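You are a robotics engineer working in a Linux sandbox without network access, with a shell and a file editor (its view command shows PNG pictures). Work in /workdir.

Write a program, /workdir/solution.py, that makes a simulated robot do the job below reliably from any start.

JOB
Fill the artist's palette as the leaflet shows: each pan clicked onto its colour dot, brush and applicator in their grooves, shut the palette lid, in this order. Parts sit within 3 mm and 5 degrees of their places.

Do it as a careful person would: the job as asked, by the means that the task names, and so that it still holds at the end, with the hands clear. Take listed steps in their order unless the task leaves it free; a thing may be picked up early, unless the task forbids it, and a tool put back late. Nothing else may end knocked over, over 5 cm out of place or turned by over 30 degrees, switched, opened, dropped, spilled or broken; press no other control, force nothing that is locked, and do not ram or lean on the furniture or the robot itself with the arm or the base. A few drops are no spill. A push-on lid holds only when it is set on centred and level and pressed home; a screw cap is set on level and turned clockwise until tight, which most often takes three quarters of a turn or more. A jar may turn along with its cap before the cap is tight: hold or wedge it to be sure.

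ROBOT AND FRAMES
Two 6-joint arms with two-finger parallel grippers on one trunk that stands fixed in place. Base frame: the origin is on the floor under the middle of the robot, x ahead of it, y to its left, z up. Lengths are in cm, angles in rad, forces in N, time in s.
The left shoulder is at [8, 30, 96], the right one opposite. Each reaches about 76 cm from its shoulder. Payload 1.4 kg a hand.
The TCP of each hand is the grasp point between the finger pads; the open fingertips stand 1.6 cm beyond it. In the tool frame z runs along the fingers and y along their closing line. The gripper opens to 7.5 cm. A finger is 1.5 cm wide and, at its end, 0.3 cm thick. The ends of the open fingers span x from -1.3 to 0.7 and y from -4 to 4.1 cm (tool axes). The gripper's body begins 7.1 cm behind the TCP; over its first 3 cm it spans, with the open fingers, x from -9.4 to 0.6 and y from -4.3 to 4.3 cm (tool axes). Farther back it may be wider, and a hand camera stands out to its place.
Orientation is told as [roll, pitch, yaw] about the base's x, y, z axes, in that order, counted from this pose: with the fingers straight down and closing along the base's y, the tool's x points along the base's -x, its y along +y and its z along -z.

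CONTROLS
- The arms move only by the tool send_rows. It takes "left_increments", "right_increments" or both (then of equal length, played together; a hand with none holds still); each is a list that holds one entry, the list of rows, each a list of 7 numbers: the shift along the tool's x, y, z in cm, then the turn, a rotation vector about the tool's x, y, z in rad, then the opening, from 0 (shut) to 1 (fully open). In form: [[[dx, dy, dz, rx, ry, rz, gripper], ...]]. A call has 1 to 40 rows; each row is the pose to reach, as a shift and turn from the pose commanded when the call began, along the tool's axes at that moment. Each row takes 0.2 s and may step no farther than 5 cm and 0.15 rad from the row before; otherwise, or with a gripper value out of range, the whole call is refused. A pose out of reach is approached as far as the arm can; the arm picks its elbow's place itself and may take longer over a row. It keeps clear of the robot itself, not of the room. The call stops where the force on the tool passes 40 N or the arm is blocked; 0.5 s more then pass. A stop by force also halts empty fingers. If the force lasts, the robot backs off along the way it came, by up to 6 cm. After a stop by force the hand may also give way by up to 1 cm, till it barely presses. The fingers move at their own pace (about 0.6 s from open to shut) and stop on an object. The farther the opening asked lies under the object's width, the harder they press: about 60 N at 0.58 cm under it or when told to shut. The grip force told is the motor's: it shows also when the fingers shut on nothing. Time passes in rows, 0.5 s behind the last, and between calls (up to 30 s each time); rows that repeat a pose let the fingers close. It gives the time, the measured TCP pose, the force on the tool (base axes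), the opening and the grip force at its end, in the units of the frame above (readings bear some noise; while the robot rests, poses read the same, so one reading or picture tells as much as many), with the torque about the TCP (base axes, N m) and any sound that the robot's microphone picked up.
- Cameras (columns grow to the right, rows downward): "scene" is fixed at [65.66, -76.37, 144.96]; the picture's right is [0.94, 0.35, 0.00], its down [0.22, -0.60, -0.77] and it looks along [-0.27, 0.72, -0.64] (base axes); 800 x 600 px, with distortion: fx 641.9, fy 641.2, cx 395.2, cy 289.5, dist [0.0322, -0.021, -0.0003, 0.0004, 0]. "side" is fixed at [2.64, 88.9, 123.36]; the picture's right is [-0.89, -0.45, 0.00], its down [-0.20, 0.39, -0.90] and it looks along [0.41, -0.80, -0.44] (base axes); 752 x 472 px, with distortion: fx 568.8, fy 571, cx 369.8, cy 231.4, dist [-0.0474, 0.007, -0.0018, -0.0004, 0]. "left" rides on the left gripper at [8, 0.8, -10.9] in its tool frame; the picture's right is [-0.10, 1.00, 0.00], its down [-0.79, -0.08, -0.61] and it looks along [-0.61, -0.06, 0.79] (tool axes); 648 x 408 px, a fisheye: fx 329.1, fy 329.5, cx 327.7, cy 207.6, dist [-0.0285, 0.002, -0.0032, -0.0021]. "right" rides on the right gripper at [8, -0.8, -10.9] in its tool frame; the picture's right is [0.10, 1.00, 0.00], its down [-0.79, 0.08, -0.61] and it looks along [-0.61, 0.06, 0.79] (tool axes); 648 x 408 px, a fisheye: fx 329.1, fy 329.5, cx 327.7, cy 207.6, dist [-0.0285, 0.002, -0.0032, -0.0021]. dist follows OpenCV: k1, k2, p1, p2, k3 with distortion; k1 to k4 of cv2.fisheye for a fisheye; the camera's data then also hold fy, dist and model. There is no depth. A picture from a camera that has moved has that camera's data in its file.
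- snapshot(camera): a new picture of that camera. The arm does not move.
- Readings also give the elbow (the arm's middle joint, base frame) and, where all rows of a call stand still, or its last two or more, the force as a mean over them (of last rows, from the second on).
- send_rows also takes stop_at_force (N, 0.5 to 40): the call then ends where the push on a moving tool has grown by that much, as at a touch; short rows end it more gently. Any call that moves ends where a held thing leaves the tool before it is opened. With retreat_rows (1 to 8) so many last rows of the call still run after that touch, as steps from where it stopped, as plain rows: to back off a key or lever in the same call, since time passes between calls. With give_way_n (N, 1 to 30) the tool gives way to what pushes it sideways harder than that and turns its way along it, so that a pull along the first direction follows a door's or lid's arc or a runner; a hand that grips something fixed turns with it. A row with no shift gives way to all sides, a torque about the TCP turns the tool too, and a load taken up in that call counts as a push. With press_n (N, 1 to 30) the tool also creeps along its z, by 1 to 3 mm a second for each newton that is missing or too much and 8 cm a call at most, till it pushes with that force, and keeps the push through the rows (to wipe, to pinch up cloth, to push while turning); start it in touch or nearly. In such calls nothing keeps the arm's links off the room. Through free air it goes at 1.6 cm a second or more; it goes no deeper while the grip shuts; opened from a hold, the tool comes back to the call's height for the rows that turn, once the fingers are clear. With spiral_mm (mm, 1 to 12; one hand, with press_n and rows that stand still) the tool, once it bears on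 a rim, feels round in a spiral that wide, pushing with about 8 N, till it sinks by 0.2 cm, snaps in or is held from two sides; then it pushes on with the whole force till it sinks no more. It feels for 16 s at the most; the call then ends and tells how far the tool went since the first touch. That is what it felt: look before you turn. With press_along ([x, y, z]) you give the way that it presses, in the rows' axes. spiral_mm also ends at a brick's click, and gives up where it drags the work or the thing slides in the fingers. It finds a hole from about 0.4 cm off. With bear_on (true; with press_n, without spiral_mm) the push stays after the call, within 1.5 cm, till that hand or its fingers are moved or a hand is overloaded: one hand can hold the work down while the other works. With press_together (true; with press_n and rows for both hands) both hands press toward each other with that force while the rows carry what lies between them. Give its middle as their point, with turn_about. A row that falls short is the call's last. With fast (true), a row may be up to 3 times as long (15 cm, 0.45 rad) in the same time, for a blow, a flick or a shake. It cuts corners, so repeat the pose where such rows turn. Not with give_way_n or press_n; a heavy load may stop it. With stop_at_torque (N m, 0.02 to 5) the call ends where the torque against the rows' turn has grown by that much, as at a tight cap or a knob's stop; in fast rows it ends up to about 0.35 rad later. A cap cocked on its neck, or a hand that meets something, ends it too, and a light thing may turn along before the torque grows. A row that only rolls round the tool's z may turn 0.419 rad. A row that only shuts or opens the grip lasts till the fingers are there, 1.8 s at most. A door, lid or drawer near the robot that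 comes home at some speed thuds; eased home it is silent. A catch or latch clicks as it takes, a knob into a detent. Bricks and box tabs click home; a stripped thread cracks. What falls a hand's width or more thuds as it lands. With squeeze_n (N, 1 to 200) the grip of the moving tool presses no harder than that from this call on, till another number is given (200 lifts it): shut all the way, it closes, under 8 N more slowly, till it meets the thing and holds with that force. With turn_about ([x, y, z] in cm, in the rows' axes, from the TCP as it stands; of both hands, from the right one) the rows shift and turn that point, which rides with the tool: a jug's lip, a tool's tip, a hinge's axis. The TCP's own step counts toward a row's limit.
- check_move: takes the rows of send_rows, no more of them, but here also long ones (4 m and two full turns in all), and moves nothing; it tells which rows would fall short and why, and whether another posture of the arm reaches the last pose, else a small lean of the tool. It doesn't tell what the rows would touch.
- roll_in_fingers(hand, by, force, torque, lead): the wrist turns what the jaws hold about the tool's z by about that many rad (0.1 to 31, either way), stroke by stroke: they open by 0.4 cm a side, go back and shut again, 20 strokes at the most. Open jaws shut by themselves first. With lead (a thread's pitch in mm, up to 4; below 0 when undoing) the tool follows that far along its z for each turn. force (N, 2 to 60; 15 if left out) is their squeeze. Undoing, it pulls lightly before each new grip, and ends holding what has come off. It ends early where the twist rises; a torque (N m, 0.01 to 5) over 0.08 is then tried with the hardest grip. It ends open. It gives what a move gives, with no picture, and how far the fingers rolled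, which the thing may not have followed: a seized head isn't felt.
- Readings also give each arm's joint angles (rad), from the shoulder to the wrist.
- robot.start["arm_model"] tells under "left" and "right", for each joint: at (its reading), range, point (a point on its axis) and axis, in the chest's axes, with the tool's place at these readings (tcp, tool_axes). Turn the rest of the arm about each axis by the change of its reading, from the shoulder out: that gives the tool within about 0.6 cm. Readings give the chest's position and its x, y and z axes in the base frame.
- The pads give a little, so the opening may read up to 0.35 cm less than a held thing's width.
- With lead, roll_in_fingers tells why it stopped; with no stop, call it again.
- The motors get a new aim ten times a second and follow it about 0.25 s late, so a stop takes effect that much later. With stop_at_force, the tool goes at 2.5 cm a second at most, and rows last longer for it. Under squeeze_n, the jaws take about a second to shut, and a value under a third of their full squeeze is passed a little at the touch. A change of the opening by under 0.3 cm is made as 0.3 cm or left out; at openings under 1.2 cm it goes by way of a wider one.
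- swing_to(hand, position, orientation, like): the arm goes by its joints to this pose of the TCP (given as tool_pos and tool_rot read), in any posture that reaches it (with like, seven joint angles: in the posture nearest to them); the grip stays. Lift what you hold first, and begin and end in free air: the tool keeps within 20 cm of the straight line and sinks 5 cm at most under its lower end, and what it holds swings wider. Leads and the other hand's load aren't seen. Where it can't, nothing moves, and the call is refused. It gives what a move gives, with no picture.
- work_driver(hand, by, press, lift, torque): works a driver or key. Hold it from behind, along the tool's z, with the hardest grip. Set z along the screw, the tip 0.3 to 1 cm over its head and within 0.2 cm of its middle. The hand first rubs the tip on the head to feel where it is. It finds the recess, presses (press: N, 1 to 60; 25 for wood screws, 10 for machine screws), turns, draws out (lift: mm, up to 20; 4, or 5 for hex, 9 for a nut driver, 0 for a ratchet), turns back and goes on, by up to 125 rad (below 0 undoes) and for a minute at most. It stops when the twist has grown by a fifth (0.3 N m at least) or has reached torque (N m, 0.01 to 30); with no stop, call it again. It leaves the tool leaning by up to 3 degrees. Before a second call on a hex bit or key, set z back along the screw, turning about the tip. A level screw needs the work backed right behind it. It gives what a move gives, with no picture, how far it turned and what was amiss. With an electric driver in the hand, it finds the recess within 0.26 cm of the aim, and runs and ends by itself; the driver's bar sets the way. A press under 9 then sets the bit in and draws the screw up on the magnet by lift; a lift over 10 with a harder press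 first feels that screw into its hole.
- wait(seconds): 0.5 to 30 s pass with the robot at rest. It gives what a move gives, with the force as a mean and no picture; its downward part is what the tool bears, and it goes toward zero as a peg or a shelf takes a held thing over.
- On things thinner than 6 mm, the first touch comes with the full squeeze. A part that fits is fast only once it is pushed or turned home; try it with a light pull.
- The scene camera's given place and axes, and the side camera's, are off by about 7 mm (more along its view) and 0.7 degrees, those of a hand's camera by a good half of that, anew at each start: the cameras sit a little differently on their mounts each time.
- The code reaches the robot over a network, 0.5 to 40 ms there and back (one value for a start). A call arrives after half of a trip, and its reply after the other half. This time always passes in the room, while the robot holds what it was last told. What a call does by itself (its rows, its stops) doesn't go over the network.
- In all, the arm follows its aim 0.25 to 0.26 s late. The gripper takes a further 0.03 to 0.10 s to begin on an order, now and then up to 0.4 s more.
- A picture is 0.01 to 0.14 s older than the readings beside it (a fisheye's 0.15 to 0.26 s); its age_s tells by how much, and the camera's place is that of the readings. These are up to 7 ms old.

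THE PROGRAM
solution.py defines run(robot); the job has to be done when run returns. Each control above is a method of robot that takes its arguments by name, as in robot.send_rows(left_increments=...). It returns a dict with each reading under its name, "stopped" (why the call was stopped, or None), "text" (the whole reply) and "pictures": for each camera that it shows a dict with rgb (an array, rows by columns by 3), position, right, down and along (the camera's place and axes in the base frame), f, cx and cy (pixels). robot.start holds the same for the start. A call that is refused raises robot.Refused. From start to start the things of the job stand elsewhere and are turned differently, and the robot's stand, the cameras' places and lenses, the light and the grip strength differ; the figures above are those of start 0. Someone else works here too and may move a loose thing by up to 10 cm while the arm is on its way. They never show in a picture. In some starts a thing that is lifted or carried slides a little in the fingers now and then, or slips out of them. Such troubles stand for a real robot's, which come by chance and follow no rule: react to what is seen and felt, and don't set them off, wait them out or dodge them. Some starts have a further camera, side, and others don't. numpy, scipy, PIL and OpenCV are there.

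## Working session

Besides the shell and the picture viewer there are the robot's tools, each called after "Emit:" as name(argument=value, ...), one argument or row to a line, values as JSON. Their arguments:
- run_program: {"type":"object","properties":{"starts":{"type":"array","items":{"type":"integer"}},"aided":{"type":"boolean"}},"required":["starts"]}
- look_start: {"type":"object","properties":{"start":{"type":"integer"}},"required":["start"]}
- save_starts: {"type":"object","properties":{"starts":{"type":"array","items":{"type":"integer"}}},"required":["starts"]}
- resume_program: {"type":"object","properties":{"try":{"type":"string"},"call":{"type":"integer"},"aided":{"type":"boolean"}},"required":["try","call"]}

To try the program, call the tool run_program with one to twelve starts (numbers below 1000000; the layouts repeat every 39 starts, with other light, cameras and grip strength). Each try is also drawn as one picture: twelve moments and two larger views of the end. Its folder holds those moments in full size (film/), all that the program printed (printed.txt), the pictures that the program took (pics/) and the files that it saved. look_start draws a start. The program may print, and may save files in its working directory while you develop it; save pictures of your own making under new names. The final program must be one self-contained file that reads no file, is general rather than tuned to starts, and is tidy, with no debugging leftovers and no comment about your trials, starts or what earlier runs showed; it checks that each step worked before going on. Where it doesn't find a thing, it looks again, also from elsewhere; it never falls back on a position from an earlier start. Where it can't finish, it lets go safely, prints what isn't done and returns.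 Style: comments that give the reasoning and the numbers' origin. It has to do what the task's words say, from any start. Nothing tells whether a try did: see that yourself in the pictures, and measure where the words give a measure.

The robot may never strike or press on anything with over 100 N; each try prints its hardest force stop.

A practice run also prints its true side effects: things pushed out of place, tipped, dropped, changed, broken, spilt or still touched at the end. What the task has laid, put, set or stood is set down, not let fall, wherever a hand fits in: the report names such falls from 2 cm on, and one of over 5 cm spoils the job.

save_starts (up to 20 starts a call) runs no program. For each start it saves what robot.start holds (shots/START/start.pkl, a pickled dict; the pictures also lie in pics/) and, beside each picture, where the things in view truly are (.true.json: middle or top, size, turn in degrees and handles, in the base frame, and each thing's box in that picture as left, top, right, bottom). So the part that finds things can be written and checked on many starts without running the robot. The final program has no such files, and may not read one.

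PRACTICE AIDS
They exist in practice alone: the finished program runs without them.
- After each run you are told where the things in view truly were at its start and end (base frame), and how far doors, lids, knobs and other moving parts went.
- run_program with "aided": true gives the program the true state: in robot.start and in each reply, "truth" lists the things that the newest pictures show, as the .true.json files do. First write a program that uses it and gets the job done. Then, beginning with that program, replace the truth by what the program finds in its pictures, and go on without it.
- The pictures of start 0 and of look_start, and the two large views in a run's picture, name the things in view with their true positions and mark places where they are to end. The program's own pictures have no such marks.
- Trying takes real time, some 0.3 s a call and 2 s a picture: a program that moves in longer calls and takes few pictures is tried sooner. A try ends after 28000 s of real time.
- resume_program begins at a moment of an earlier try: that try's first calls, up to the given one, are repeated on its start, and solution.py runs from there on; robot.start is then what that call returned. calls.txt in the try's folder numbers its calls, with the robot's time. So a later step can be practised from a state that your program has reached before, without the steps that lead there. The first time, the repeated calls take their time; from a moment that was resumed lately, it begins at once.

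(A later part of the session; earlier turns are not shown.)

```bash
cd /workdir; cat w/src/e_plan.py
```

```text
# -------------------------------------------------------------------- planning

TRAVEL_Z = 2.5      # fingertips over the palette; what slips out from there falls under 3.5 cm
GRIP_DEPTH = 0.5    # of the fingertips under a part's top, so that it enters its well while still held
BEAM = (-30, -44, 0), (16, 44, 87)      # corners, in the base frame, of what carries the arms
CAGE = 5.5          # the opening with which the fingers straddle the lid's edge
RAKE_GAP = 0.8      # between the finger and the part as it comes down behind it
TILTS = np.radians(np.arange(-27, 52, 3))       # of a grip; beyond these the camera would meet the table
GRIP_REACH = 69.0   # from an arm's base, at the last of these tilts


def hand_spheres(opening):
    """Middles (tool axes) and radii of spheres that cover the hand, with a margin."""
    spheres = []
    for z in (1.6, 0.9, 0.0, -1.2, -2.9, -4.0, -5.0):
        slant, thick = (np.interp(-z, -FINGER[:, 0], FINGER[:, i]) for i in (1, 2))
        radius = min(0.6, 0.08 + 0.2 * (1.6 - z))
        edge = TIP_CORNER if z == 1.6 else 0.65
        for x, y in ((slant, 0.3), ((slant + edge) / 2, thick / 2), (edge, thick)):
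            spheres += [(x, side * (opening / 2 + y), z, radius) for side in (-1, 1)]
    spheres += [(x, y, -7.7, 1.8) for x in (-8.4, -5.8, -3.0, -0.4) for y in (-3.7, -1.2, 1.2, 3.7)]    # rail
    spheres += [(-4.4, 0, z, 3.7) for z in (-11.5, -14.0, -16.6)]                                      # motors
    spheres += [(1.5, 0, -12.0, 2.4), (5.0, 0, -12.0, 2.4), (8.8, -0.8, -12.0, 2.3), (8.8, 0.8, -12.0, 2.3)]
    return np.array(spheres)[:, :3], np.array(spheres)[:, 3]


def box(low, high, origin=0.0, axes=np.eye(3)):
    """A box between two corners, which are given in these axes from this origin."""
    low, high = np.array(low, float), np.array(high, float)
    return origin + axes @ (low + high) / 2, axes, (high - low) / 2


def box_distance(points, middle, axes, half):
    d = np.abs((points - middle) @ axes) - half
    return np.linalg.norm(np.maximum(d, 0), axis=-1) + np.minimum(d.max(-1), 0)


def guard_room(side, q):
    """Room to the beam as the robot reckons it, which stops any row that leaves none.

    It goes by the readings, takes the fingers as open, and the rail's ends as 1.2 cm wider.
    """
    tcp, axes = forward(q)
    near = tcp[:, 0] < 26
    middles, radii = hand_spheres(FULL_OPENING)
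    points = BASES[side] + tcp[near, None] + middles @ axes[near].transpose(0, 2, 1)
    room = np.full(len(q), np.inf)
    room[near] = (box_distance(points, *box(*BEAM)) - radii - 1.2 * (middles[:, 0] < -8)).min(-1) - 0.2
    return room


def lid_box(angle):
    return box((-LID_LENGTH, -LID_WIDTH / 2, 0), (0, LID_WIDTH / 2, LID_THICKNESS), HINGE, rot(1, angle))


def leaflet_box(foot, edge):
    """The leaflet, from the x of its foot and the y of its right edge; it may stand turned by 3 degrees."""
    return box((-0.3, 0, 0), (12, 44, 31), np.array([foot, edge, TABLE_Z]), rot(2, 0.04) @ rot(1, LEAFLET_LEAN))


def arm_boxes(arm, pose):
    """Boxes round a hand at a pose and round its three links, with 2 cm to spare."""
    q, axes = arm.model.joints(pose) + arm.model.x[:6], pose_axes(pose)
    boxes = [box((-11.5, -6.5, -22), (12.5, 6.5, 0), pose[:3], axes)]
    joint = pose[:3] + axes @ (WRIST - TIP)
    for pitch, length in zip(link_pitches(q)[::-1], (WRIST_LINK, FOREARM, UPPER_ARM)):
        axes = rot(2, q[0]) @ rot(1, pitch)
        boxes.append(box((-6, -6, -length), (6, 6, 0), joint, axes))
        joint = joint - length * axes[:, 2]
    return boxes


def hidden_by(obstacle, eye, points):
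    middle, axes, half = obstacle
    start, rays = (eye - middle) @ axes, (points - eye) @ axes + 1e-9
    ends = np.stack([(-half - start) / rays, (half - start) / rays])
    return ends.min(0).max(-1) < np.minimum(ends.max(0).min(-1), 1)


class Room:
    """What the arms must keep clear of, and ways round it."""

    def __init__(self, origin, parts, arms):
        self.parts, self.arms = parts, arms
        self.lid = LID_OPEN
        self.helper, self.stroke = None, None           # the arm that bears the lid, and its poses on the way down
        self.stretching = False                         # whether an arm may reach with its elbow all but straight
        self.leaflet = leaflet_box(12, -10)             # room for it to spare, until it is located
        self.whim = 0.0                                 # after setbacks, chance has a say in which grip is best
        self.beam = box(*BEAM, -origin)
        self.boxes = [self.beam, box((FIXTURE[0], FIXTURE[2], -9), (FIXTURE[1], FIXTURE[3], 0)),
                      box((-40, TABLE[3], -9), (50, 90, 12))]               # things on the next table
        self.boxes += [box((-5, -5, -10), (6, 5, 7), base - origin) for base in BASES.values()]

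    def with_lid(self, angle, helper=None, stroke=None):
        """The same room as it would be with the lid at this angle."""
        room = copy(self)
        room.lid, room.helper, room.stroke = angle, helper, stroke
        return room

    def stretched(self):
        room = copy(self)
        room.stretching = True
        return room

    def opened(self):
        return self if self.lid > LID_WIDE else self.with_lid(LID_OPEN)

    def free_arms(self):
        return [arm for arm in self.arms if arm is not self.helper]

    def hides(self, eye, points):
        return hidden_by(self.leaflet, eye, points) | hidden_by(self.beam, eye, points)

    def clearance(self, arm, poses, opening, skip=None):
        """How far the arm stays from everything at each pose; -9 where it can't take the pose."""
        q = arm.model.joints(poses)
        reached = np.all((q > JOINT_LOW + 0.02) & (q < JOINT_HIGH - 0.04), -1)
        reached &= self.stretching | (q[..., 2] > ELBOW_BENT)
        result = np.full(reached.shape, -9.0)
        if not reached.any():
            return result
        guarded = guard_room(arm.side, q[reached])
        q, poses = q[reached] + arm.model.x[:6], poses[reached]
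        middles, radii = hand_spheres(opening)
        middles = np.concatenate([middles, arm.load, [WRIST]]) - TIP
        points = poses[:, None, :3] + middles @ pose_axes(poses).transpose(0, 2, 1)
        # The wrist link and the forearm's front half, back from the wrist.
        _, forearm, link = (np.stack([np.sin(p) * np.cos(q[:, 0]), np.sin(p) * np.sin(q[:, 0]), np.cos(p)], -1)
                            for p in link_pitches(q))
        links = [points[:, -1] - a * link - b * forearm for a, b in ((3.7, 0), (7.4, 0), (7.4, 4), (7.4, 8), (7.4, 12))]
        points = np.concatenate([points[:, :-1], np.stack(links, 1)], 1)
        radii = np.r_[radii, np.zeros(len(arm.load)), [4.0] * len(links)]
        distance = points[..., 2] - TABLE_Z
        other_arm = [] if self.helper in (None, arm) else arm_boxes(self.helper, self.stroke[-1])
        for obstacle in self.boxes + other_arm + [self.leaflet, lid_box(self.lid)]:
            distance = np.minimum(distance, box_distance(points, *obstacle))
        low = points[..., 2] - radii < 3
        for part in self.parts:
            if part.place is not None and part is not skip:
                beside = distance_to(part.kind.body, part.place, points[low])
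                over = points[low][:, 2] - part.place[2] - part.kind.height
                gap = np.hypot(np.maximum(beside, 0), np.maximum(over, 0)) + np.minimum(np.maximum(beside, over), 0)
                distance[low] = np.minimum(distance[low], gap)
        result[reached] = np.minimum((distance - radii).min(-1), guarded)
        return result

    def facing(self, arm, poses):
        """The same poses, with their angles counted so that the wrist turns the short way."""
        offset = poses[..., :2] - arm.model.stand()[0][:2]
        heading = np.arctan2(offset[..., 1], offset[..., 0])
        poses = np.array(poses)
        poses[..., 3] = heading + wrap(poses[..., 3] - heading)
        poses[..., 5] = poses[..., 3] - heading - wrap(poses[..., 3] - poses[..., 5] - heading)
        return poses

    def way(self, arm, goal, margin=0.9):
        """Rows of poses from the arm's pose to a goal: straight, else by two random trees that meet."""
        ends = np.array([arm.pose, goal])

        def room(poses):
            # A new calibration or a stop may leave the arm's own pose just outside its limits.
            return np.maximum(self.clearance(arm, poses, arm.opening), np.where(span(ends[0], poses) < 3, -0.5, -9))

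        end_room = np.maximum(room(ends), -0.5) - 0.15

        def free(a, b):
            poses = line(a, b, 1.2)
            needed = np.minimum(margin, np.min(end_room + 0.1 * span(poses[:, None], ends), 1))
            return np.all(room(poses) >= needed)

        path = list(ends) if free(*ends) else self.grow_trees(arm, ends, free)
        rows = []
        while len(path) > 1:
            ahead = next(i for i in range(len(path) - 1, 0, -1) if i == 1 or free(path[0], path[i]))
            # The arm trails its command by a row and more, so it goes slowly where it is tight
            # and pauses at corners.
            poses = line(path[0], path[ahead], 0.5)
            progress = np.cumsum(0.5 / np.clip(1.2 + room(poses), 1.2, 3.0))
            rows += [*poses[np.flatnonzero(np.diff(np.ceil(progress)))], poses[-1], poses[-1]]
            path = path[ahead:]
        return rows

    def grow_trees(self, arm, ends, free):
        trees = [[[end]] for end in ends]               # each node is the path from the root to it
        low, high = ends.min(0), ends.max(0)
        for count in range(3000):
            # Stay close at first, and low with a load.
            wider = np.array([1, 1, 0.05 if len(arm.load) else 0.6, 0.06, 0.02, 0]) * min(25, 5 + count / 20)
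            wider[2] += max(0, count - 600) / 100
            target = RANDOM.uniform(low - wider * [1, 1, 0, 1, 1, 1], high + wider)
            for index in (count % 2, 1 - count % 2):
                node = min(trees[index], key=lambda path: span(path[-1], target))
                if index == count % 2:
                    target = line(node[-1], target, 12)[0]
                if not free(node[-1], target):
                    break
                trees[index].append(node + [target])
            else:
                return trees[0][-1] + trees[1][-1][-2::-1]
        raise Setback(f"the {arm.side} arm has no free way")

    def grips(self, arm, part, place, skew=0.0, short=0.0):
        """Poses that hold a part at a place, and their costs, by tilt and by turn against the part."""
        kind = part.kind
        count = 24 if kind.body.round else 4 if kind.pan else 2
        turns = np.arange(count) * 2 * np.pi / count + skew
        poses = self.facing(arm, grip_pose(kind, place, turns, TILTS[:, None], short))
        costs = np.full(poses.shape[:2], np.inf)
        at_home = place is part.home
        # Askew, the pads would jam on a blusher's short sides instead of turning it.
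        for width in {kind.body.width} if skew or short else set(grip_width(kind, turns)):
            these = grip_width(kind, turns) == width
            # In its well a part is let go with the fingertips just over the plate.
            lifts = np.array([0.15 * at_home, 1.2, max(1.2, TRAVEL_Z - place[2] - kind.height + GRIP_DEPTH)])[:, None, None]
            opening = width + 0.9 if at_home else open_for(width, skew)
            room = self.clearance(arm, raised(poses[:, these], lifts), opening, part)
            costs[:, these] = np.where(room.min(0) > 0, 0.6 / (0.5 + room[1:].min(0).clip(0, 1)), np.inf)
        costs[self.hides(arm.model.eyes(poses) + 2.2 * UP, place[:3] + [-1.5, 0, 1])] = np.inf
        # Outward tilt lowers the camera, whose flatter view then tells less about where things are,
        # and with the elbow under 0.95 rad the hand settles ever less evenly. Both matter most at the wells.
        q = arm.model.joints(poses)
        strain = (poses[..., 4] / np.where(poses[..., 4] > 0, 0.25, 0.45)) ** 2 + ((0.95 - q[..., 2]).clip(0) / 0.18) ** 2
        costs += strain * (1 if at_home else 0.15) + 0.15 * q[..., 5] ** 2 + self.whim * RANDOM.random(costs.shape)
        if kind.body.round:
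            best = np.arange(len(TILTS))[:, None], costs.argmin(1)[:, None]
            return poses[best], costs[best]
        return poses, costs

    def picks(self, part, place):
        """Each free arm's grips on a part, and whether they are rough ones; None if there are none.

        A long part far out is gripped roughly by its near end. If its sides face the
        wrong way it is gripped askew, and turns as the pads close.
        """
        skews = (0, 0.3, -0.3, 0.55, -0.55)[:3 if part.kind.pan else 5]
        shorts = (0, 1.3, 1.8)[:2 + self.stretching]
        for skew, short in [(0, 0)] if part.kind.body.round else product(skews, shorts):
            grips = {arm: self.grips(arm, part, place, skew, short) for arm in self.free_arms()}
            if any(np.isfinite(costs).any() for _, costs in grips.values()):
                return grips, bool(skew or short)

    def spots(self, part):
        """Free places on the table to set a part down, those near the palette first."""
        points = grid(np.add(TABLE, [5, -20, 5, -5]), TABLE_Z, 5.0).reshape(-1, 3)
        free = ~within(FIXTURE, points, part.kind.body.length / 2 + 2.5)
        for other in self.parts:
            if other.place is not None and other is not part:
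                free &= distance_to(other.kind.body, other.place, points) > part.kind.body.length / 2 + 3
        points = sorted(points[free], key=lambda p: np.linalg.norm(p - [-10, -10, 0]))[:30]
        yaws = [0] if part.kind.body.round else np.arange(8) * np.pi / 4
        return [np.r_[point, yaw] for point in points for yaw in yaws]

    def next_leg(self, part):
        """The best next move toward a part's well: arm, pick pose, the pose that sets it down, and if that is home.

        A part is set down with the tilt and turn that it was taken with. Where that
        does not suit its well, it goes to a spot from which it can be taken anew.
        """
        def best(starts, ends):
            options = []
            for arm, (picks, pick_costs) in starts.items():
                drops, costs = ends[arm]
                index = np.unravel_index(np.argmin(pick_costs + costs), costs.shape)
                options.append(((pick_costs + costs)[index], arm, picks[index], drops[index], ends is homes))
            return min(options, key=lambda option: option[0])

        here, rough = self.picks(part, part.place) or (None, False)
        if here is None:
            return None
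        opened = self.opened()
        homes = {arm: opened.grips(arm, part, part.home) for arm in self.arms}
        cost, *leg = best(here, homes)
        # If it may sit crooked in the fingers, or the lid is in the way, it goes to the table first.
        if rough or within(FIXTURE, part.place) or self is not opened:
            cost = np.inf
        # A second leg is worth it only if it makes the work at the well clearly easier.
        detour = 1.5
        least = detour + 1 + sum(min(costs.min() for _, costs in grips.values()) for grips in (here, homes))
        for spot in self.spots(part):
            if cost <= least + 1:
                break
            retakes = {arm: opened.grips(arm, part, spot) for arm in self.arms}
            drops = retakes if self is opened else {arm: self.grips(arm, part, spot) for arm in here}
            first, *first_leg = best(here, drops)
            total = first + detour + best(retakes, homes)[0]
            if total < cost:
                cost, leg = total, first_leg
        return leg if np.isfinite(cost) else None

    def slides_free(self, part, places):
        """At which places a part would lie clear of the nest, the leaflet and the other parts."""
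        points = places[..., None, :3] + put(part.kind.body.outline(0.8)[0], part.place * [0, 0, 0, 1])
        room = np.minimum(box_distance(points, *self.leaflet), box_distance(points, *self.boxes[1]))
        for other in self.parts:
            if other.place is not None and other is not part:
                room = np.minimum(room, distance_to(other.kind.body, other.place, points))
        room = room.min(-1)
        return room >= np.minimum(0.5, room[..., :1] - 0.05)

    def rake(self, part, margin, partway):
        """Arm and poses that push a part, with the shut fingers, to where it can be gripped.

        They may come at any slant, which reaches farther and lower than a grip does.
        With partway, a push that only brings it nearer to the arm or to the palette's side will do.
        """
        starts, ways = raking_poses(part, RANDOM.uniform([-2.1, 0, -2.4], [2.1, 1.25, 2.4], (90000, 3)))
        lengths = np.arange(7.0)[:, None]
        pushes = {}                     # the best for each arm, direction and length
        for arm in self.free_arms():
            fit = np.flatnonzero(self.clearance(arm, starts, 0) > 0)[:600]
            poses = starts[fit, None] + lengths * np.pad(ways[fit], ((0, 0), (0, 3)))[:, None]
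            shifts = np.maximum(lengths - RAKE_GAP, 0) * ways[fit, None]
            low, high = (self.clearance(arm, raised(poses, z), 0, part) for z in (0, 1.2))
            room = np.minimum.accumulate(np.where((low > 0) & self.slides_free(part, part.place[:3] + shifts),
                                                  high, -9), 1)
            worth = room.clip(0, 1) - poses[..., 4]
            for i, length in sorted(np.argwhere(room[:, 3:] > margin) + [0, 3], key=lambda at: worth[tuple(at)]):
                direction = round(np.arctan2(ways[fit[i], 1], ways[fit[i], 0]) / 0.3)
                pushes[arm, direction, length] = arm, self.facing(arm, poses[i, :length + 1]), shifts[i, length]
        for arm, poses, shift in sorted(pushes.values(), key=lambda push: len(push[1])):
            # It must be within reach also if it stays 1 cm behind.
            if all(self.picks(part, part.place + np.r_[shift - behind * unit(shift), 0]) for behind in (1, 0)):
                return arm, poses

        def gain(push):
            arm, _, shift = push
            side = np.array([4, FIXTURE[3] + 5] if arm.side == "left" else [4, FIXTURE[2] - 5])
            ends = part.place[:2] + np.outer([0, 1], shift[:2])
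            too_far = np.maximum(np.linalg.norm(ends - arm.model.stand()[0][:2], axis=1), GRIP_REACH)
            return (np.linalg.norm(ends - side, axis=1) + 3 * too_far) @ [1, -1]

        push = max(pushes.values(), key=gain, default=None)
        return push[:2] if partway and push and gain(push) > 1.2 else None

    def lid_stroke(self, arms, goal):
        """Arm, angle reached and poses that take the lid as far as can be toward an angle.

        The open fingers straddle its edge, so they lead it either way and bear it
        where it would fall. The hand keeps its direction all through a stroke.
        """
        angles = np.linspace(self.lid, goal, 2 + int(abs(goal - self.lid) / 0.06))
        count = 40000
        radius, y, yaw, tilt, roll = RANDOM.uniform([9, -60, -2.2, 0.2, -np.pi], [25, 40, 2.2, 1.7, np.pi],
                                                         (count, 5)).T
        # Spots that fall outside the lid are drawn in to lie just inside its edge.
        inset = RANDOM.uniform(1.2, 2.5, count)
        radius, y = np.minimum(radius, LID_LENGTH - inset), np.clip(y, PLATE[2] + inset, PLATE[3] - inset)
        radial, outward = -rot(1, angles)[..., 0], rot(1, angles)[..., 2]
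        poses = np.zeros((count, len(angles), 6)) + np.stack([0 * y, y, 0 * y, yaw, tilt, roll], -1)[:, None]
        poses[..., :3] += HINGE * [1, 0, 1] + radius[:, None, None] * radial + LID_THICKNESS / 2 * outward
        half = CAGE / 2 * pose_axes(poses[:, 0])[..., 1]
        inside = np.minimum(LID_LENGTH - radius[:, None] - np.abs(half @ radial.T),
                            (np.minimum(y - PLATE[2], PLATE[3] - y) - np.abs(half[:, 1]))[:, None])
        straddles = (inside > 0.8) & (np.abs(half @ outward.T) > LID_THICKNESS / 2 + 0.8)
        strokes = []
        for arm in arms:
            alive, least = np.arange(count), np.full(count, 1.0)
            for i, angle in enumerate(angles):
                alive = alive[straddles[alive, i]]
                room = self.with_lid(angle)
                least[alive] = np.minimum(least[alive], room.clearance(arm, poses[alive, i], CAGE))
                alive = alive[least[alive] > 0.3]
                drawn_back = room.clearance(arm, backed_off(poses[alive, i], 5), CAGE)
                if i == 0:
                    alive = alive[drawn_back > 0.8]
                elif (drawn_back > 0.5).any():
                    ends = alive[drawn_back > 0.5]
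                    # Far from the hinge it takes least force; the arm's own side leaves room for the other.
                    best = ends[np.argmax(least[ends] + 0.03 * (radius + y * np.sign(BASES[arm.side][1]))[ends])]
                    strokes.append((i + 3 * least[best], arm, angles[i], self.facing(arm, poses[best, :i + 1])))
        return max(strokes, key=lambda stroke: stroke[0] + 2 * (stroke[2] == goal))[1:] if strokes else None


def backed_off(poses, distance):
    """Poses drawn back along the fingers."""
    return poses - distance * np.concatenate([pose_axes(poses)[..., 2], 0 * poses[..., 3:]], -1)


def raking_poses(part, angles):
    """Poses, for these hand angles, with a flat of the shut fingers behind a part; and the ways they push.

    The flats are the two sides and the straight edge, each between two of the fingers' four long edges.
    """
    edges = finger_pieces(0)[[[0], [0], [4], [4]], [[1, 5], [2, 6], [2, 6], [1, 5]]] - TIP
    flats = np.arange(len(angles)) % 3
    poses = np.pad(angles, ((0, 0), (3, 0)))
    axes = pose_axes(poses)
    normals = np.einsum("nij,nj->ni", axes, np.array([[0, 1, 0], [0, -1, 0], [1, 0, 0]])[flats])
    ways = unit(normals * [1, 1, 0])
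    # The lowest corner passes 3 mm over the table; the flat meets the part just under its top.
    poses[:, 2] = TABLE_Z + 0.3 - (axes[:, 2] @ edges[:, 0].T).min(1)
    tips, backs = np.einsum("nij,nekj->knei", axes, edges[np.array([[0, 1], [2, 3], [3, 0]])[flats]])
    rise = TABLE_Z + part.kind.height - 0.2 - poses[:, 2, None, None] - tips[..., 2:]
    touch = np.mean(tips + np.clip(rise / (backs - tips)[..., 2:], 0, 1) * (backs - tips), 1)
    behind = np.max(-ways @ (put(part.kind.body.outline()[0], part.place) - part.place[:3]).T, 1) + RAKE_GAP
    poses[:, :2] = (part.place[:3] - behind[:, None] * ways - touch)[:, :2]
    # A flat that faces up would get under the part, and one within 30 degrees of the table would ride over it.
    upright = (normals[:, 2] < 0.3) & (normals[:, 2] > -0.87)
    return poses[upright], ways[upright]


def open_for(width, skew):
    """The opening with which the fingers come down round a part: 8 mm of room a side."""
    return width + 1.6 + 2.7 * abs(skew)


def grip_width(kind, turn):
    return np.where(np.abs(np.sin(turn)) > 0.7, kind.body.length, kind.body.width)


def grip_pose(kind, place, turn, tilt, short):
    """The pose that holds a part short of its centre of weight, with the lowest corner at GRIP_DEPTH."""
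    yaw, tilt = np.broadcast_arrays(place[3] + turn, tilt)
    centre = put(np.array([-1.0 if kind is BRUSH else 0, 0, 0]), place)
    # Tilted, the fingertip's edge bears only near its lower corner.
    ahead = np.clip(tilt, -0.3, 0.3) * np.cos(tilt) - short
    z = centre[2] + kind.height - GRIP_DEPTH + TIP_CORNER * np.abs(np.sin(tilt))
    return np.stack([centre[0] + ahead * np.cos(yaw), centre[1] + ahead * np.sin(yaw), z, yaw, tilt, 0 * z], -1)
```

```bash
cd /workdir; sed -n 1,330p w/src/f_job.py
```

```text
# --------------------------------------------------------------------- the job

# The palette may stand anywhere on the table before the robot; this is the middle of the search.
SEARCH_MIDDLE, SEARCH_REACH = np.array([45.0, 15.0, 75.4]), 22
CALIBRATION_VIEWS = 10
BAND_CONTRAST = 8   # grey levels; a stick's band shows 20 to 40, the bare groove next to none
RIM_Z = -0.15       # a held part's underside that gets lower than this has entered its well
HOVER = 0.3         # of a held part's underside over the palette while it is lined up


class Job:
    def __init__(self, robot):
        self.robot = robot
        self.parts = [Part(*entry) for entry in LEAFLET]
        self.arms = [Arm(robot, side) for side in BASES]
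        self.room = None
        self.working = None             # the arm that is out of its parking place
        self.fixed_cameras = {}         # name: place, axes and colour cast
        self.lost_at = None             # where the hand was at the last setback
        self.troubled = False           # whether a setback has yet to be cleared up
        self.shut = False

    # ---- getting ready

    def prepare(self):
        self.use(None)
        for arm in self.arms:
            tcp, axes = arm.command
            with suppress(Setback):     # up over everything, or as far as it goes
                arm.send(inverse(np.r_[tcp[:2], 7.0], axes)[None])
            arm.swing(*self.parking(arm))
        origin = self.find_palette()
        dev(f"origin {origin}")  #dev
        self.room = Room(origin, self.parts, self.arms)
        for arm in self.arms:
            arm.model = Calibration(arm.side, origin)
            arm.pose = self.parking_pose(arm)
        views = [view for arm in self.arms for view in self.calibrate(arm)]
        origin = np.mean([BASES[arm.side] - arm.model.stand()[0] for arm in self.arms], 0)
        self.room = Room(origin, self.parts, self.arms)
        self.adopt_fixed_cameras(origin)
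        leaflet = locate_leaflet(views, self.parts)
        if leaflet:
            self.room.leaflet = leaflet_box(*leaflet)
        self.search(self.parts, views + self.fixed_views())

    @staticmethod
    def parking(arm):
        """High up and turned outward, clear of the other arm and of the scene camera's view."""
        heading = rot(2, 0.85 if arm.side == "left" else -0.85)
        return heading @ [24.0, 0, 4.0], heading @ FINGERS_DOWN

    def parking_pose(self, arm):
        tcp, axes = self.parking(arm)
        return np.r_[arm.model.stand()[0] + tcp + axes @ TIP, np.arctan2(tcp[1], tcp[0]), 0, 0]

    def use(self, arm):
        """Park the arm that was at work, if it is not this one."""
        if self.working not in (None, arm):
            self.working.move(self.room.way(self.working, self.parking_pose(self.working)))
        self.working = arm

    def find_palette(self):
        """The palette's origin in the base frame, to a centimetre or two."""
        def pictures():
            fixed = [name for name in ("scene", "side") if name in self.robot.start["pictures"]]
            for name in fixed:
                yield self.robot.start["pictures"][name]
                yield self.robot.snapshot(camera=name)["pictures"][name]
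            for arm, inward in zip(self.arms, (-1, 1)):
                for heading in (0.3, 0.8):
                    arm.swing(rot(2, inward * heading) @ [20, 0, 6.0], rot(2, inward * heading) @ FINGERS_DOWN)
                    picture = self.robot.snapshot(camera=arm.side)["pictures"][arm.side]
                    arm.swing(*self.parking(arm))
                    yield picture

        for picture in pictures():
            view, score = search_palette(as_told(picture, SEARCH_MIDDLE), self.parts, SEARCH_REACH, [0], [0])
            dev(f"palette score {score:.2f}")  #dev
            if score > 0.55:
                return picture["position"] - view.position
        raise Setback("no camera shows the palette")

    def adopt_fixed_cameras(self, origin):
        """Place the fixed cameras that show the palette by it, which takes out most of their error."""
        for name in ("scene", "side"):
            if name in self.robot.start["pictures"]:
                picture = self.robot.snapshot(camera=name)["pictures"][name]
                view, score = search_palette(as_told(picture, origin), self.parts, 4, [0], [0])
                if score > 0.5:
                    self.fixed_cameras[name] = view.position, view.axes, colour_cast(view)

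    def fixed_views(self):
        return [View(balanced(self.robot.snapshot(camera=name)["pictures"][name], cast), position, axes)
                for name, (position, axes, cast) in self.fixed_cameras.items()]

    def lookouts(self, arm, targets, margin, lean=0.0):
        """Random free poses, and how sharply each would show targets that face up, or lean toward the robot."""
        radius, heading, z, turn, tilt = RANDOM.uniform(
            [18, -1.5, 4, -1.6, lean - 0.35], [60, 1.5, 20, 1.6, lean + 0.7], (4000, 5)).T
        base = arm.model.stand()[0]
        poses = np.stack([base[0] + radius * np.cos(heading), base[1] + radius * np.sin(heading), z,
                          heading + turn, tilt, 0 * z], -1)
        poses = poses[within(TABLE, poses, 3)]
        poses = poses[self.room.clearance(arm, poses, FULL_OPENING) > margin]
        blank = arm.view(self.robot.start["pictures"][arm.side], arm.q, FULL_OPENING)
        views = (View(blank.picture, *arm.model.camera(q), blank.hidden) for q in arm.model.joints(poses))
        return poses, np.array([self.sharpness(view, targets, rot(1, -lean) @ UP) for view in views])

    def sharpness(self, view, points, normal=UP):
        """Pixels per cm with which a view shows points; the lid's frame and pane halve their worth."""
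        shown = view.shows(view.project(points)) & (unit(view.position - points) @ normal > 0.4)
        shown &= ~self.room.hides(view.position, points)
        return shown * sharpness(view, points, normal) / (1 + hidden_by(lid_box(self.room.lid), view.position, points))

    def look_from(self, arm, pose, margin=0.9):
        """The view from a pose; None if no way leads there."""
        self.use(arm)
        arm.opening = FULL_OPENING
        try:
            way = self.room.way(arm, raised(pose, 1.2), margin)
        except Setback:
            return None
        arm.settle(pose, way)
        return arm.look()

    def fix_camera(self, view):
        """The view as the palette alone places it, and the covariance; by a wide search if need be, else None."""
        _, step, covariance, share = fit_palette(view, self.parts, np.array([0.5, 0.03]), (8, 5, 3, 2, 2))
        if share < 0.65:
            view, _ = search_palette(view, self.parts, 5, (-1.5, 0, 1.5), np.radians([-6, -3, 0, 3, 6]))
            view = fit_palette(view, self.parts, np.array([1, 0.06]), (10, 8, 5, 3, 2))[0]
            _, step, covariance, share = fit_palette(view, self.parts, np.array([1, 0.06]), (3, 2, 2))
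        return (view.moved(step), covariance) if share >= 0.65 else None

    def corrected(self, view):
        """A calibrated view, corrected by the palette's edges if they show.

        It is mostly within a millimetre or two, but twice that where a gear's play has changed sides.
        """
        fits = [fit_palette(view, self.parts, np.array(spread), reaches)
                for spread, reaches in (((0.15, 0.003), (4, 3, 2, 2)), ((0.3, 0.006), (10, 6, 4, 3, 2, 2)))]
        fixed, _, _, share = fits[int(fits[1][3] > fits[0][3] + 0.05)]
        dev(f"  palette share {fits[0][3]:.2f} {fits[1][3]:.2f}", 1 + (share > 0.55))  #dev
        return fixed if share > 0.45 else view

    def calibrate(self, arm):
        """Look at the palette in very different postures. Gives the views, for the search for parts."""
        wells = np.array([part.home[:3] for part in self.parts])
        poses, sharp = self.lookouts(arm, wells, 2.5)
        worth = np.minimum(sharp, 9).mean(1)
        poses = poses[worth > 0.6 * np.sort(worth)[-20]]
        postures = arm.model.joints(poses) * [2, 1.5, 1.5, 1, 1, 0.6]
        novelty = np.full(len(poses), 9.0)
        taken = []
        for _ in range(3 * CALIBRATION_VIEWS):
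            # The first moves may be off by 4 cm, so they keep that far from everything.
            margin = max(1.5, 5.0 - 1.2 * len(arm.model.fixes))
            room = self.room.clearance(arm, poses, FULL_OPENING)
            best = np.argmax(np.where(room > margin, novelty, 0) + 0.01 * room - 0.3 * np.abs(poses[:, 4]) * (not taken))
            novelty = np.minimum(novelty, np.linalg.norm(postures - postures[best], axis=1))
            view = self.look_from(arm, poses[best], margin)
            if view is None:
                continue
            taken.append((view.picture, arm.q, arm.gap))
            fix = self.fix_camera(view)
            if fix:
                dev(f"  cal {arm.side} {poses[best]} off {fix[0].position - view.position} {np.degrees(turn_vector(fix[0].axes @ view.axes.T))}")  #dev
                arm.model.add(arm.q, *fix)
            if len(arm.model.fixes) == CALIBRATION_VIEWS:
                break
        else:
            raise Setback(f"the {arm.side} camera does not show the palette clearly")
        tips = locate_fingertips([View(picture, *arm.model.mount()) for picture, _, _ in taken], FULL_OPENING)
        if tips is None:
            raise Setback(f"the {arm.side} camera does not show the fingertips")
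        arm.model.tips = taken[0][0], tips
        arm.model.fit()
        dev_model(arm)  #dev
        arm.cast = np.median([colour_cast(arm.view(*shot)) for shot in taken], 0)
        return [arm.view(*shot) for shot in taken]

    # ---- finding parts

    def sightings(self, view, area=TABLE, strays=()):
        """The loose parts that a view shows on the table, and the strays among them on the palette."""
        found = find_parts(view, [part for part in self.parts if not part.done], area)
        if strays:
            found += find_parts(view, strays, FIXTURE, on_palette=True)
        for sighting in found:
            # The fixed cameras are placed to 7 mm only, so a hand's camera has the better word.
            sighting.quality *= 1 if view.picture["model"] == "fisheye" else 0.45
        return [s for s in found if not self.room.hides(view.position, s.place[:3] + UP)
                and all(distance_to(p.kind.body, p.home, s.place) > -0.6 for p in self.parts
                        if p.done and p.kind is s.kind and mismatch(s.tone, p, s.shade) < 3.5)]

    def note(self, sightings, last_places, wanted):
        """Update the parts' places. One that isn't wanted is moved only on the word of a good sighting."""
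        named = name_sightings(sightings, last_places)
        for part, sighting in named.items():
            if part in wanted or sighting.quality > 5:
                part.place = sighting.place
        return named

    def search(self, wanted, views, near=None):
        """Find these parts: in the given views, then from wherever most of the unseen table shows."""
        cells = grid(np.add(TABLE, [2, -9, 2, -2]), TABLE_Z + 1, 3.0).reshape(-1, 3)
        unseen = np.ones(len(cells))
        if near is not None:
            apart = np.linalg.norm((cells - near[:3])[:, :2], axis=1)
            unseen = 0.02 + np.exp(-0.5 * (apart / 8) ** 2) + 5 * (apart < 3)
        last_places = {part: part.place for part in self.parts if not part.done}
        strays = wanted if near is not None and within(FIXTURE, near, 12) else ()
        found, options = [], None

        def chance(sharp):
            return np.clip((sharp - 2.5) / 5, 0, 0.7)

        for looks in range(16):
            for view in views:
                found += self.sightings(view, strays=strays)
                unseen *= 1 - chance(self.sharpness(view, cells)) * (view.picture["model"] == "fisheye")
            named = self.note(found, last_places, wanted)
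            missing = [part for part in wanted if part not in named or named[part].quality < 3.5 - 0.5 * looks]
            dev(f"search: missing {[(p.name, p in named) for p in missing]} unseen {unseen.sum():.0f}")  #dev
            if not missing:
                break
            if looks == 0:
                for part in missing:
                    if part in named:       # glimpsed: a closer look is due
                        unseen += 10 * (np.linalg.norm(cells - part.place[:3], axis=1) < 3)
                options = {arm: self.lookouts(arm, cells, 1.5) for arm in self.room.free_arms()}
            gains = {arm: chance(sharp) @ unseen * (1.2 if arm is self.working else 1)
                     for arm, (_, sharp) in options.items()}
            arm = max(gains, key=lambda a: gains[a].max())
            poses, sharp = options[arm]
            views = list(filter(None, [self.look_from(arm, poses[gains[arm].argmax()])]))
            sharp[gains[arm].argmax()] = 0
            if looks % 5 == 1:
                views += self.fixed_views()
        for part in wanted:
            if part not in named:
                part.place = None
        dev_parts(self)  #dev

    def spot(self, arm, part):
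        """Look for a part under the hand, and farther if it is gone. Gives how far off it lay."""
        view, before = arm.look(), part.place
        x, y = before[:2]
        last_places = {other: other.place for other in self.parts if not other.done}
        # Whatever has been put beside it is noted too, so that the fingers keep clear of it.
        found = self.sightings(view, (x - 9, x + 9, y - 9, y + 9))
        found += filter(None, [confirm(view, part, before, expected=True)])
        if part not in self.note(found, last_places, [part]):
            dev(f"  spot: {part.name} not there {part.vouched}")  #dev
            if part.vouched:
                return 0.0
            self.search([part], [view], before)
            part.vouched = part.place is not None and np.linalg.norm((part.place - before)[:2]) < 0.6
            return np.inf
        period = 2 * np.pi if part.kind is BRUSH else np.pi
        part.place[3] = before[3] + (0 if part.kind.body.round else wrap(part.place[3] - before[3], period))
        dev(f"  spot moved {part.place - before} {dev_truth(part, part.place)}", 1 + (np.linalg.norm(part.place - before) < 0.5))  #dev
        return np.linalg.norm((part.place - before) * [1, 1, 0, part.kind.lever])

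    # ---- moving parts

    def attempt(self, what, step):
        """Clear up after the last setback, then take a step. Gives whether it went well."""
        try:
            self.recover()
            step()
            return True
        except (Setback, self.robot.Refused, ValueError) as setback:    # the last from a choice among none
            print(f"{what}: {setback}")
            dev(f"SETBACK {what}: {setback} {traceback.format_exc() if isinstance(setback, ValueError) else ''}")  #dev
            self.troubled = True
            return False

    def fill_palette(self):
        """All pans, then the brush, then the applicator. A pan that fails gets a second turn after the others."""
        pans, sticks = self.parts[:-2], self.parts[-2:]
        for pan in pans * 2:
            self.fill(pan)
        for _ in range(3):
            for stick in sticks:
                if all(part.done for part in self.parts[:self.parts.index(stick)]):
                    self.fill(stick)
            if not all(part.done for part in self.parts):
                break
            if self.attempt("last look", lambda: self.inspect(sticks)):
                return
        raise Setback("the palette is not full")

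    def fill(self, part):
        """Bring one part into its well, starting over from where it lies after each setback."""
        setbacks = 0
        for steps in range(30):
            if part.done or setbacks == 6:
                break
            self.room.whim = 0.7 * (setbacks + steps // 8)
            setbacks += not self.attempt(part.name, lambda: self.advance(part))

    def inspect(self, sticks):
        """No snap holds the sticks, so see that they still lie in their grooves."""
        arm = self.working
        poses, sharp = self.lookouts(arm, np.array([stick.home[:3] for stick in sticks]), 2)
        view = self.look_from(arm, poses[sharp.min(1).argmax()]) or arm.look()
        view = self.corrected(view)
        for stick in sticks:
            place, contrast = slide_stick(view, stick, stick.home, 2.0)
            dev(f"inspect {stick.name} {place - stick.home} {contrast:.1f}")  #dev
            if contrast < BAND_CONTRAST or np.linalg.norm(place - stick.home) > 0.6:
                stick.done, stick.place, self.lost_at = False, None, stick.home
                raise Setback(f"the {stick.name} does not show in its groove")

    def advance(self, part):
        """Do the next thing that brings a part nearer to its well."""
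        if part.place is None:
            self.search([part], [], self.lost_at)
        if part.place is None:
            raise Setback("it is nowhere to be seen")
        for room, push in self.approaches():
            plan = room.rake(part, *push) if push else room.next_leg(part)
            if plan and (room.lid, room.helper) != (self.room.lid, self.room.helper):
                return self.arrange_lid(room)
            if plan:
                self.room.stretching = room.stretching
                return self.rake(part, *plan) if push else self.carry(part, *plan)
        self.search([part], [], part.place)     # a poor view may have misplaced it
```

```bash
cd /workdir; sed -n 331,700p w/src/f_job.py; cat w/src/z_run.py
```

```text
        raise Setback("it lies out of reach")

    def approaches(self):
        """Ways to get at a part, the surest first: the room's state, and for a push its margin and if part way will do.

        A part may lie behind the lid or too far out. A grip is surer than a push,
        and the less the lid has to be moved for either, the better.
        """
        def stretched(rooms):
            return [room.stretched() for room in rooms]

        now, grip, push = self.room, [None], [(0.6, False)]
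        now.stretching = False
        standing = [now] + [now.with_lid(lid) for lid in LID_STAYS if lid < now.lid - 0.1]
        yield from product([now.opened(), *standing], grip)
        if now.whim < 1:                # after two setbacks, pushes get their turn first
            yield from product(stretched(standing), grip)
        yield from product(standing, push)
        strokes = {arm: now.with_lid(LID_START).lid_stroke([arm], LID_LOW) for arm in self.arms if not now.helper}
        borne = [now.with_lid(stroke[1], arm, stroke[2]) for arm, stroke in strokes.items() if stroke]
        yield from product(borne, grip)
        yield from product(borne, push)
        for way in (grip, push, [(0.4, True)], [(0.1, True)]):
            yield from product(stretched(borne + standing), way)

    def recover(self):
        """After a setback, set down what is still held, right where the hand is, and lift the hand clear.

        Each move goes as far as it can, since whatever stopped the arm may still be in its way.
        """
        arm, troubled, self.troubled = self.working, self.troubled, False
        if not troubled or arm is None:
            return
        self.lost_at = arm.pose = arm.actual()
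        if len(arm.load) and arm.gap > 0.5:
            corners = arm.pose[:3] + (arm.load - TIP) @ pose_axes(arm.pose).T
            floor = 0 if within(FIXTURE, corners).any() else TABLE_Z
            with suppress(Setback):
                arm.move(line(arm.pose, raised(arm.pose, min(0, floor - corners[:, 2].min())), 0.4))
        with suppress(Setback):
            self.release(arm, min(FULL_OPENING, arm.gap + 1))
        if not arm.in_step:
            with suppress(Setback):
                self.use(None)
            arm.swing(*self.parking(arm))
            arm.pose, self.working = self.parking_pose(arm), None

    def rake(self, part, arm, poses):
        """Push a part along the table. A close look comes first, lest the finger land on its rim."""
        dev(f"{part.name}: {arm.side} rakes {poses[0]} by {(poses[-1] - poses[0])[:2]} lid {np.degrees(self.room.lid):.0f}")  #dev
        before = part.place
        self.search([part], [], before)
        if part.place is None or np.linalg.norm((part.place - before)[:2]) > 0.4:
            return
        self.use(arm)
        arm.opening = 0
        arm.settle(poses[0], self.room.way(arm, raised(poses[0], 1.5)), rise=1.5, tolerance=0.2)
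        dev_shot(arm)  #dev
        back = poses[-1] + 0.6 * (poses[0] - poses[1])
        part.place = part.place + np.r_[poses[-1, :3] - poses[1, :3], 0]
        arm.move([*line(poses[0], poses[-1], 0.3), poses[-1], poses[-1]])
        dev(f"  raked, tip off {(arm.actual() - arm.pose)[:3]}")  #dev
        dev_shot(arm)  #dev
        arm.move([back, *line(back, raised(back, 1.5), 0.5)])
        expected = part.place  #dev
        self.search([part], [], part.place)
        dev(f"  part off {None if part.place is None else part.place - expected}")  #dev

    def carry(self, part, arm, pick, drop, home):
        """Take a part with the pose pick and set it down with the pose drop, on the table or at home."""
        kind, planned, turn = part.kind, part.place, pick[3] - part.place[3]
        width, skew = float(grip_width(kind, turn)), 0 if kind.body.round else wrap(turn, np.pi / 2)
        dev(f"{part.name}: {arm.side} {pick[:2].round()} tilt {np.degrees(pick[4]):.0f} skew {skew:.2f} to {'home' if home else drop[:2]} t={arm.clock:.0f}")  #dev
        self.use(arm)
        arm.opening = open_for(width, skew)
        above = raised(pick, TRAVEL_Z - pick[2])
        arm.settle(raised(above, -0.6), self.room.way(arm, above), rise=0.6)
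        if self.spot(arm, part) > 1.0:
            return
        pick = carried(pick, planned, part.place)
        if self.room.clearance(arm, raised(pick, np.array([0, 1.2])), arm.opening, part).min() < -0.35:
            return                      # something now lies where a finger was to go
        arm.settle(pick, rise=1.6, tolerance=0.15, lever=2)
        arm.grip(0)
        part.vouched = False
        self.check_grip(arm, width, skew)
        # The pads centre the part and square it to their faces; along them it stays where it lay.
        miss = (arm.actual() - pick)[:3] @ rot(2, pick[3]) * [1, 0, 1]
        dev(f"  gripped gap {arm.gap} miss {miss}", 2)  #dev
        held, part.place = part.place + [0, 0, 0, skew], None
        arm.load = (put(kind.body.outline(1.5)[0], held) - pick[:3]) @ pose_axes(pick) + TIP
        laid, drop = carried(held, pick, drop), drop + np.r_[rot(2, drop[3]) @ miss, 0, 0, 0]
        arm.move(line(pick, raised(pick, TRAVEL_Z + 0.4 - pick[2]), 0.8))
        lift = WELL_DEPTH + HOVER if home else 0.4
        arm.settle(raised(drop, lift), self.room.way(arm, raised(drop, TRAVEL_Z - drop[2])),
                   rise=max(0.8, TRAVEL_Z - drop[2] - lift), tolerance=0.3 if home else np.inf)
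        if home:
            return self.seat(arm, part, drop, width)
        self.check_grip(arm, width, skew)
        arm.move(line(arm.pose, raised(drop, -0.4 if within(FIXTURE, held) else -0.15), 0.2))
        self.release(arm, open_for(width, skew))
        part.place = np.r_[laid[:2], TABLE_Z, laid[3]]

    def check_grip(self, arm, width, skew=0.0):
        # The pads give by up to 0.35 cm.
        if not width - 0.45 < arm.gap < width + 0.25 + 2 * abs(skew):
            raise Setback(f"the fingers are {arm.gap:.1f} cm apart, not {width:.1f}")

    def release(self, arm, opening):
        arm.load = np.zeros((0, 3))
        arm.grip(opening)
        arm.move(line(arm.pose, raised(arm.pose, max(0.5, TRAVEL_Z + 0.5 - arm.pose[2])), 0.6))

    def seat(self, arm, part, pose, width):
        """Put a held part into its well, for which this is the pose, and press it home."""
        arm.heard = ""
        try:
            self.insert(arm, part, (part.home, pose), width)
            self.release(arm, width + 0.9)
            if not (part.kind.pan and "snap" in arm.heard):
                self.press_home(arm, part, pose)
        finally:
            # Whatever else happened, a pan that has snapped is never gripped again: it would lift the palette.
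            part.done |= part.kind.pan and "snap" in arm.heard
            if part.done:
                part.place = part.home

    def look_round(self, arm, part, place):
        """The hand's view and pose as the palette shows them, leaving aside what a part at this place covers."""
        view, pose = arm.look(), arm.actual()
        rims = View(view.picture, view.position, view.axes, view.hidden.copy())
        rims.hide(np.concatenate([put(part.kind.body.outline(0.8, 0.3)[0], place, z) for z in (0, part.kind.height)]))
        fixed = self.corrected(rims)
        turn = fixed.axes @ view.axes.T
        pose[:4] = *(fixed.position + turn @ (pose[:3] - view.position)), pose[3] + turn_vector(turn)[2]
        return View(view.picture, fixed.position, fixed.axes, view.hidden), pose

    def see_held(self, arm, part, hold, bearing=False):
        """A hold is a part's place and the hand's pose that goes with it. Gives the present one, as seen.

        One picture can't tell near and high from far and low, unless the part is bearing on the well's rim.
        """
        view, pose = self.look_round(arm, part, carried(*hold, arm.actual()))
        expected, spread = carried(*hold, pose), (0.25, 0.25, 0.06, 0.01)
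        dev(f"  bearing at {expected[2]:.2f} {dev_truth(part, expected)}", 1 + (expected[2] < -0.25)) if bearing else 0  #dev
        if bearing and expected[2] > RIM_Z:
            expected[2], spread = 0.0, (0.3, 0.3, 0.01, 0.01)
        if part.kind.pan:
            place, share = fit_part(view, part, expected, spread, (10, 6, 3, 2, 2))
            closing = pose_axes(pose)[:, 1]     # along this line the pads centre it better than a picture can
            place[:3] -= closing * ((place - expected)[:3] @ closing)
        else:
            place, share = slide_stick(view, part, expected, 2.0)
        if share < (0.3 if part.kind.pan else BAND_CONTRAST):
            place = expected
        dev(f"  held at {(place - part.home) * [1, 1, 1, 57.3 * (part.kind.lever > 0)]} share {share:.2f} inhand {np.r_[(place - expected)[:3] @ rot(2, pose[3]), 57.3 * (place - expected)[3]]} model {(pose - arm.actual())[:3]} {dev_truth(part, place)}", 1 + (share > 0.25 and np.linalg.norm(place - expected) < 0.3 and not (bearing and expected[2] == 0)))  #dev
        dev_held(arm, part, expected, place, place)  #dev
        return place, pose

    def insert(self, arm, part, hold, width):
        """Line a held part up with its well in pictures that show both, and lower it till it is seen to enter."""
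        lever, hover = part.kind.lever, part.home + [0, 0, WELL_DEPTH + HOVER, 0]
        tries = 0
        for looks in range(12):
            self.check_grip(arm, width)
            hold, reached = self.see_held(arm, part, hold), arm.actual()
            # The rims lead in by half a millimetre more than the wells' own room.
            if np.linalg.norm((hover - hold[0]) * [1, 1, 0, lever]) < 0.06 + 0.015 * looks or looks == 11:
                arm.move(line(arm.pose, raised(arm.pose, part.home[2] - hold[0][2] - 0.1), 0.2))
                with arm.pushing(4):
                    hold, reached = self.see_held(arm, part, hold, bearing=True), arm.actual()
                tries += 1
                # A part that is gripped low down is let go when the fingertips meet the plate.
                tips = hold[1][2] - TIP_CORNER * abs(np.sin(reached[4]))
                if hold[0][2] < RIM_Z or tips < 0.1 or tries == 3 or looks == 11:
                    return
            goal = hover if lever else np.r_[hover[:3], hold[0][3]]
            arm.settle(carried(reached, hold[0], goal), tolerance=0.05, lever=lever)

    def press_home(self, arm, part, pose):
        """See that a part lies at its well, then press it down with the shut fingertips."""
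        kind = part.kind
        view, _ = self.look_round(arm, part, part.home + [0, 0, 0.3, 0])
        start = part.home + [0, 0, 0.1 * kind.pan, 0]           # a pan stands on its catch till it is pressed
        place, share = fit_part(view, part, start, (0.3, 0.3, 0.02, 0.03), (8, 5, 3, 2))
        error = np.linalg.norm((place - part.home) * [1, 1, 0, kind.lever])
        dev(f"  released after {sum(h['name'] == part.name for h in DEV['held'])}: err {place - start} share {share:.2f} {dev_truth(part, place)}", 1 + (error < 0.15 and share > 0.3))  #dev
        part.place, part.vouched = np.r_[place[:2], ON_PALETTE_Z, place[3]], True
        # Pressed, a pan finds its way in from several millimetres off.
        if error > (0.8 if kind.pan else 0.35):
            raise Setback(f"it lies {error:.1f} cm off its well")
        if not kind.pan and slide_stick(view, part, part.home, 0.6)[1] < BAND_CONTRAST:
            part.place = None
            raise Setback("it does not show in its groove")
        top = part.home[2] + kind.height + TIP_CORNER * abs(np.sin(pose[4]))
        arm.opening = 0
        arm.settle(raised(pose, top + 0.5 - pose[2]), rise=1.2)
        arm.move(line(arm.pose, raised(arm.pose, -0.55), 0.2))
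        if kind.pan:
            # Most pans snap at 16 N, but the joints' friction may take half of a push.
            for force in (16, 23, 30, 36):
                with arm.pushing(force):
                    dev(f"  push {force} heard {arm.heard}", 1 + (force <= 16))  #dev
                if "snap" in arm.heard:
                    break
        else:
            with arm.pushing(7):
                proud = self.look_round(arm, part, part.home)[1][2] - top
                dev(f"  stick proud {proud:.2f} {dev_truth(part, part.home)}")  #dev
            part.done = proud < 0.15    # with one end on the rim it holds the fingertips 0.25 higher
        arm.move(line(arm.pose, raised(arm.pose, TRAVEL_Z + 0.5 - arm.pose[2]), 0.8))
        if not (part.done or "snap" in arm.heard):
            raise Setback("it has not gone home")

    # ---- the lid

    def lead_lid(self, goal, arms):
        """Lead the lid toward an angle with one stroke. Gives the arm, still at the lid, and its poses."""
        stroke = self.room.lid_stroke(arms, goal)
        if stroke is None:
            raise Setback("no hand reaches the lid")
        arm, reached, poses = stroke
        dev(f"lid {np.degrees(self.room.lid):.0f} to {np.degrees(reached):.0f}: {arm.side} {poses[0]}")  #dev
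        self.use(arm)
        arm.opening = CAGE
        arm.move(self.room.way(arm, backed_off(poses[0], 5)))
        arm.move([*line(arm.pose, poses[0], 0.8), poses[0], *poses, *[poses[-1]] * 3])
        self.room.lid = reached
        dev_shot(arm)  #dev
        return arm, poses

    def leave_lid(self, arm):
        """Draw the fingers off the lid's edge, and see where it has got to."""
        arm.move(line(arm.pose, backed_off(arm.pose, 5), 0.3))
        self.see_lid(arm)

    def see_lid(self, arm):
        """Find the lid's angle; if the clasp does not show, look where it should be and where it may have fallen."""
        views = [arm.look(), *self.fixed_views()]
        for angle in (self.room.lid, self.room.lid, 0, LID_OPEN, np.pi / 2, None):
            seen = locate_lid(views)
            if seen is not None:
                self.room.lid = LID_OPEN if seen > LID_OPEN - 0.1 else max(seen, 0)
                return
            if angle is not None:
                views += filter(None, [self.look_from(arm, self.clasp_lookout(arm, angle), 2)])
        raise Setback("no camera shows the lid's clasp")

    def clasp_lookout(self, arm, angle):
        """A pose that shows the clasp at this angle from across its arc; 7 pixels a cm are enough."""
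        clasp = on_lid(CLASP + np.outer([-5, 0, 5], [0, 1, 0]), angle)
        poses, sharp = self.lookouts(arm, clasp, 3, min(angle, 0.6))
        along_arc = unit(arm.model.eyes(poses) - clasp[1]) @ rot(1, angle) @ UP
        return poses[np.argmax(np.minimum(sharp.min(1), 7) * (1 - along_arc ** 2))]

    def swing_lid(self, goal):
        """Stand the lid at an angle that the hinge holds, or lay it back on its stop."""
        for strokes in range(1, 7):
            if self.room.lid < LID_STAYS[-1] / 2:
                raise Setback("the lid has fallen shut")
            if abs(goal - self.room.lid) < 0.1 or min(goal, self.room.lid) > LID_WIDE:
                return
            # The lid trails the middle between the fingers by 1 to 8 degrees, so they go beyond.
            beyond = 0.06 * min(strokes, 3) * np.sign(goal - self.room.lid)
            self.leave_lid(self.lead_lid(min(goal + beyond, LID_OPEN), self.arms)[0])
        raise Setback("the lid does not follow the fingers")

    def arrange_lid(self, room):
        """Take the lid toward the state that it has in that room."""
        if self.room.helper:
            self.lift_lid()
        elif room.helper:
            self.swing_lid(LID_START)
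            self.room.helper, self.room.stroke = self.lead_lid(LID_LOW, [room.helper])
            self.working = None
        else:
            self.swing_lid(room.lid)

    def lift_lid(self):
        """If a hand bears the lid, let it go back up the way it came."""
        arm, stroke = self.room.helper, self.room.stroke
        if arm:
            self.use(arm)
            self.room.lid, self.room.helper = LID_START, None
            arm.move([*stroke[::-1], *[stroke[0]] * 3])
            self.leave_lid(arm)

    def shut_lid(self):
        """Lower the lid on a finger, and draw that out when it is all but down."""
        def lower():
            if self.room.lid > LID_STAYS[-1] / 2:
                self.swing_lid(min(self.room.lid, LID_STAYS[-1]))
                self.leave_lid(self.lead_lid(0.05, self.arms)[0])
            else:
                self.see_lid(self.working or self.arms[0])

        for _ in range(4):
            self.shut = self.attempt("lid", lower) and self.room.lid < 0.07
            if self.shut:
                return
        raise Setback("the lid is not seen to be shut")

    # ---- the whole

    def work(self):
        if not any(self.attempt("getting ready", self.prepare) for _ in range(3)):
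            raise Setback("the arms are not calibrated")
        self.fill_palette()
        self.shut_lid()

    def withdraw(self):
        """Leave the lid standing by itself and the hands parked."""
        if self.room:
            self.lift_lid()
            self.use(None)
def run(robot):
    job = Job(robot)
    job.attempt("stopped", job.work)
    for _ in range(3):
        if job.attempt("withdrawing", job.withdraw):
            break
    left = [f"the {part.name} is not in its place" for part in job.parts if not part.done]
    left += ["the lid is not shut"] * (not job.shut)
    print("Not done: " + "; ".join(left) if left else "The palette is filled and shut.")
```

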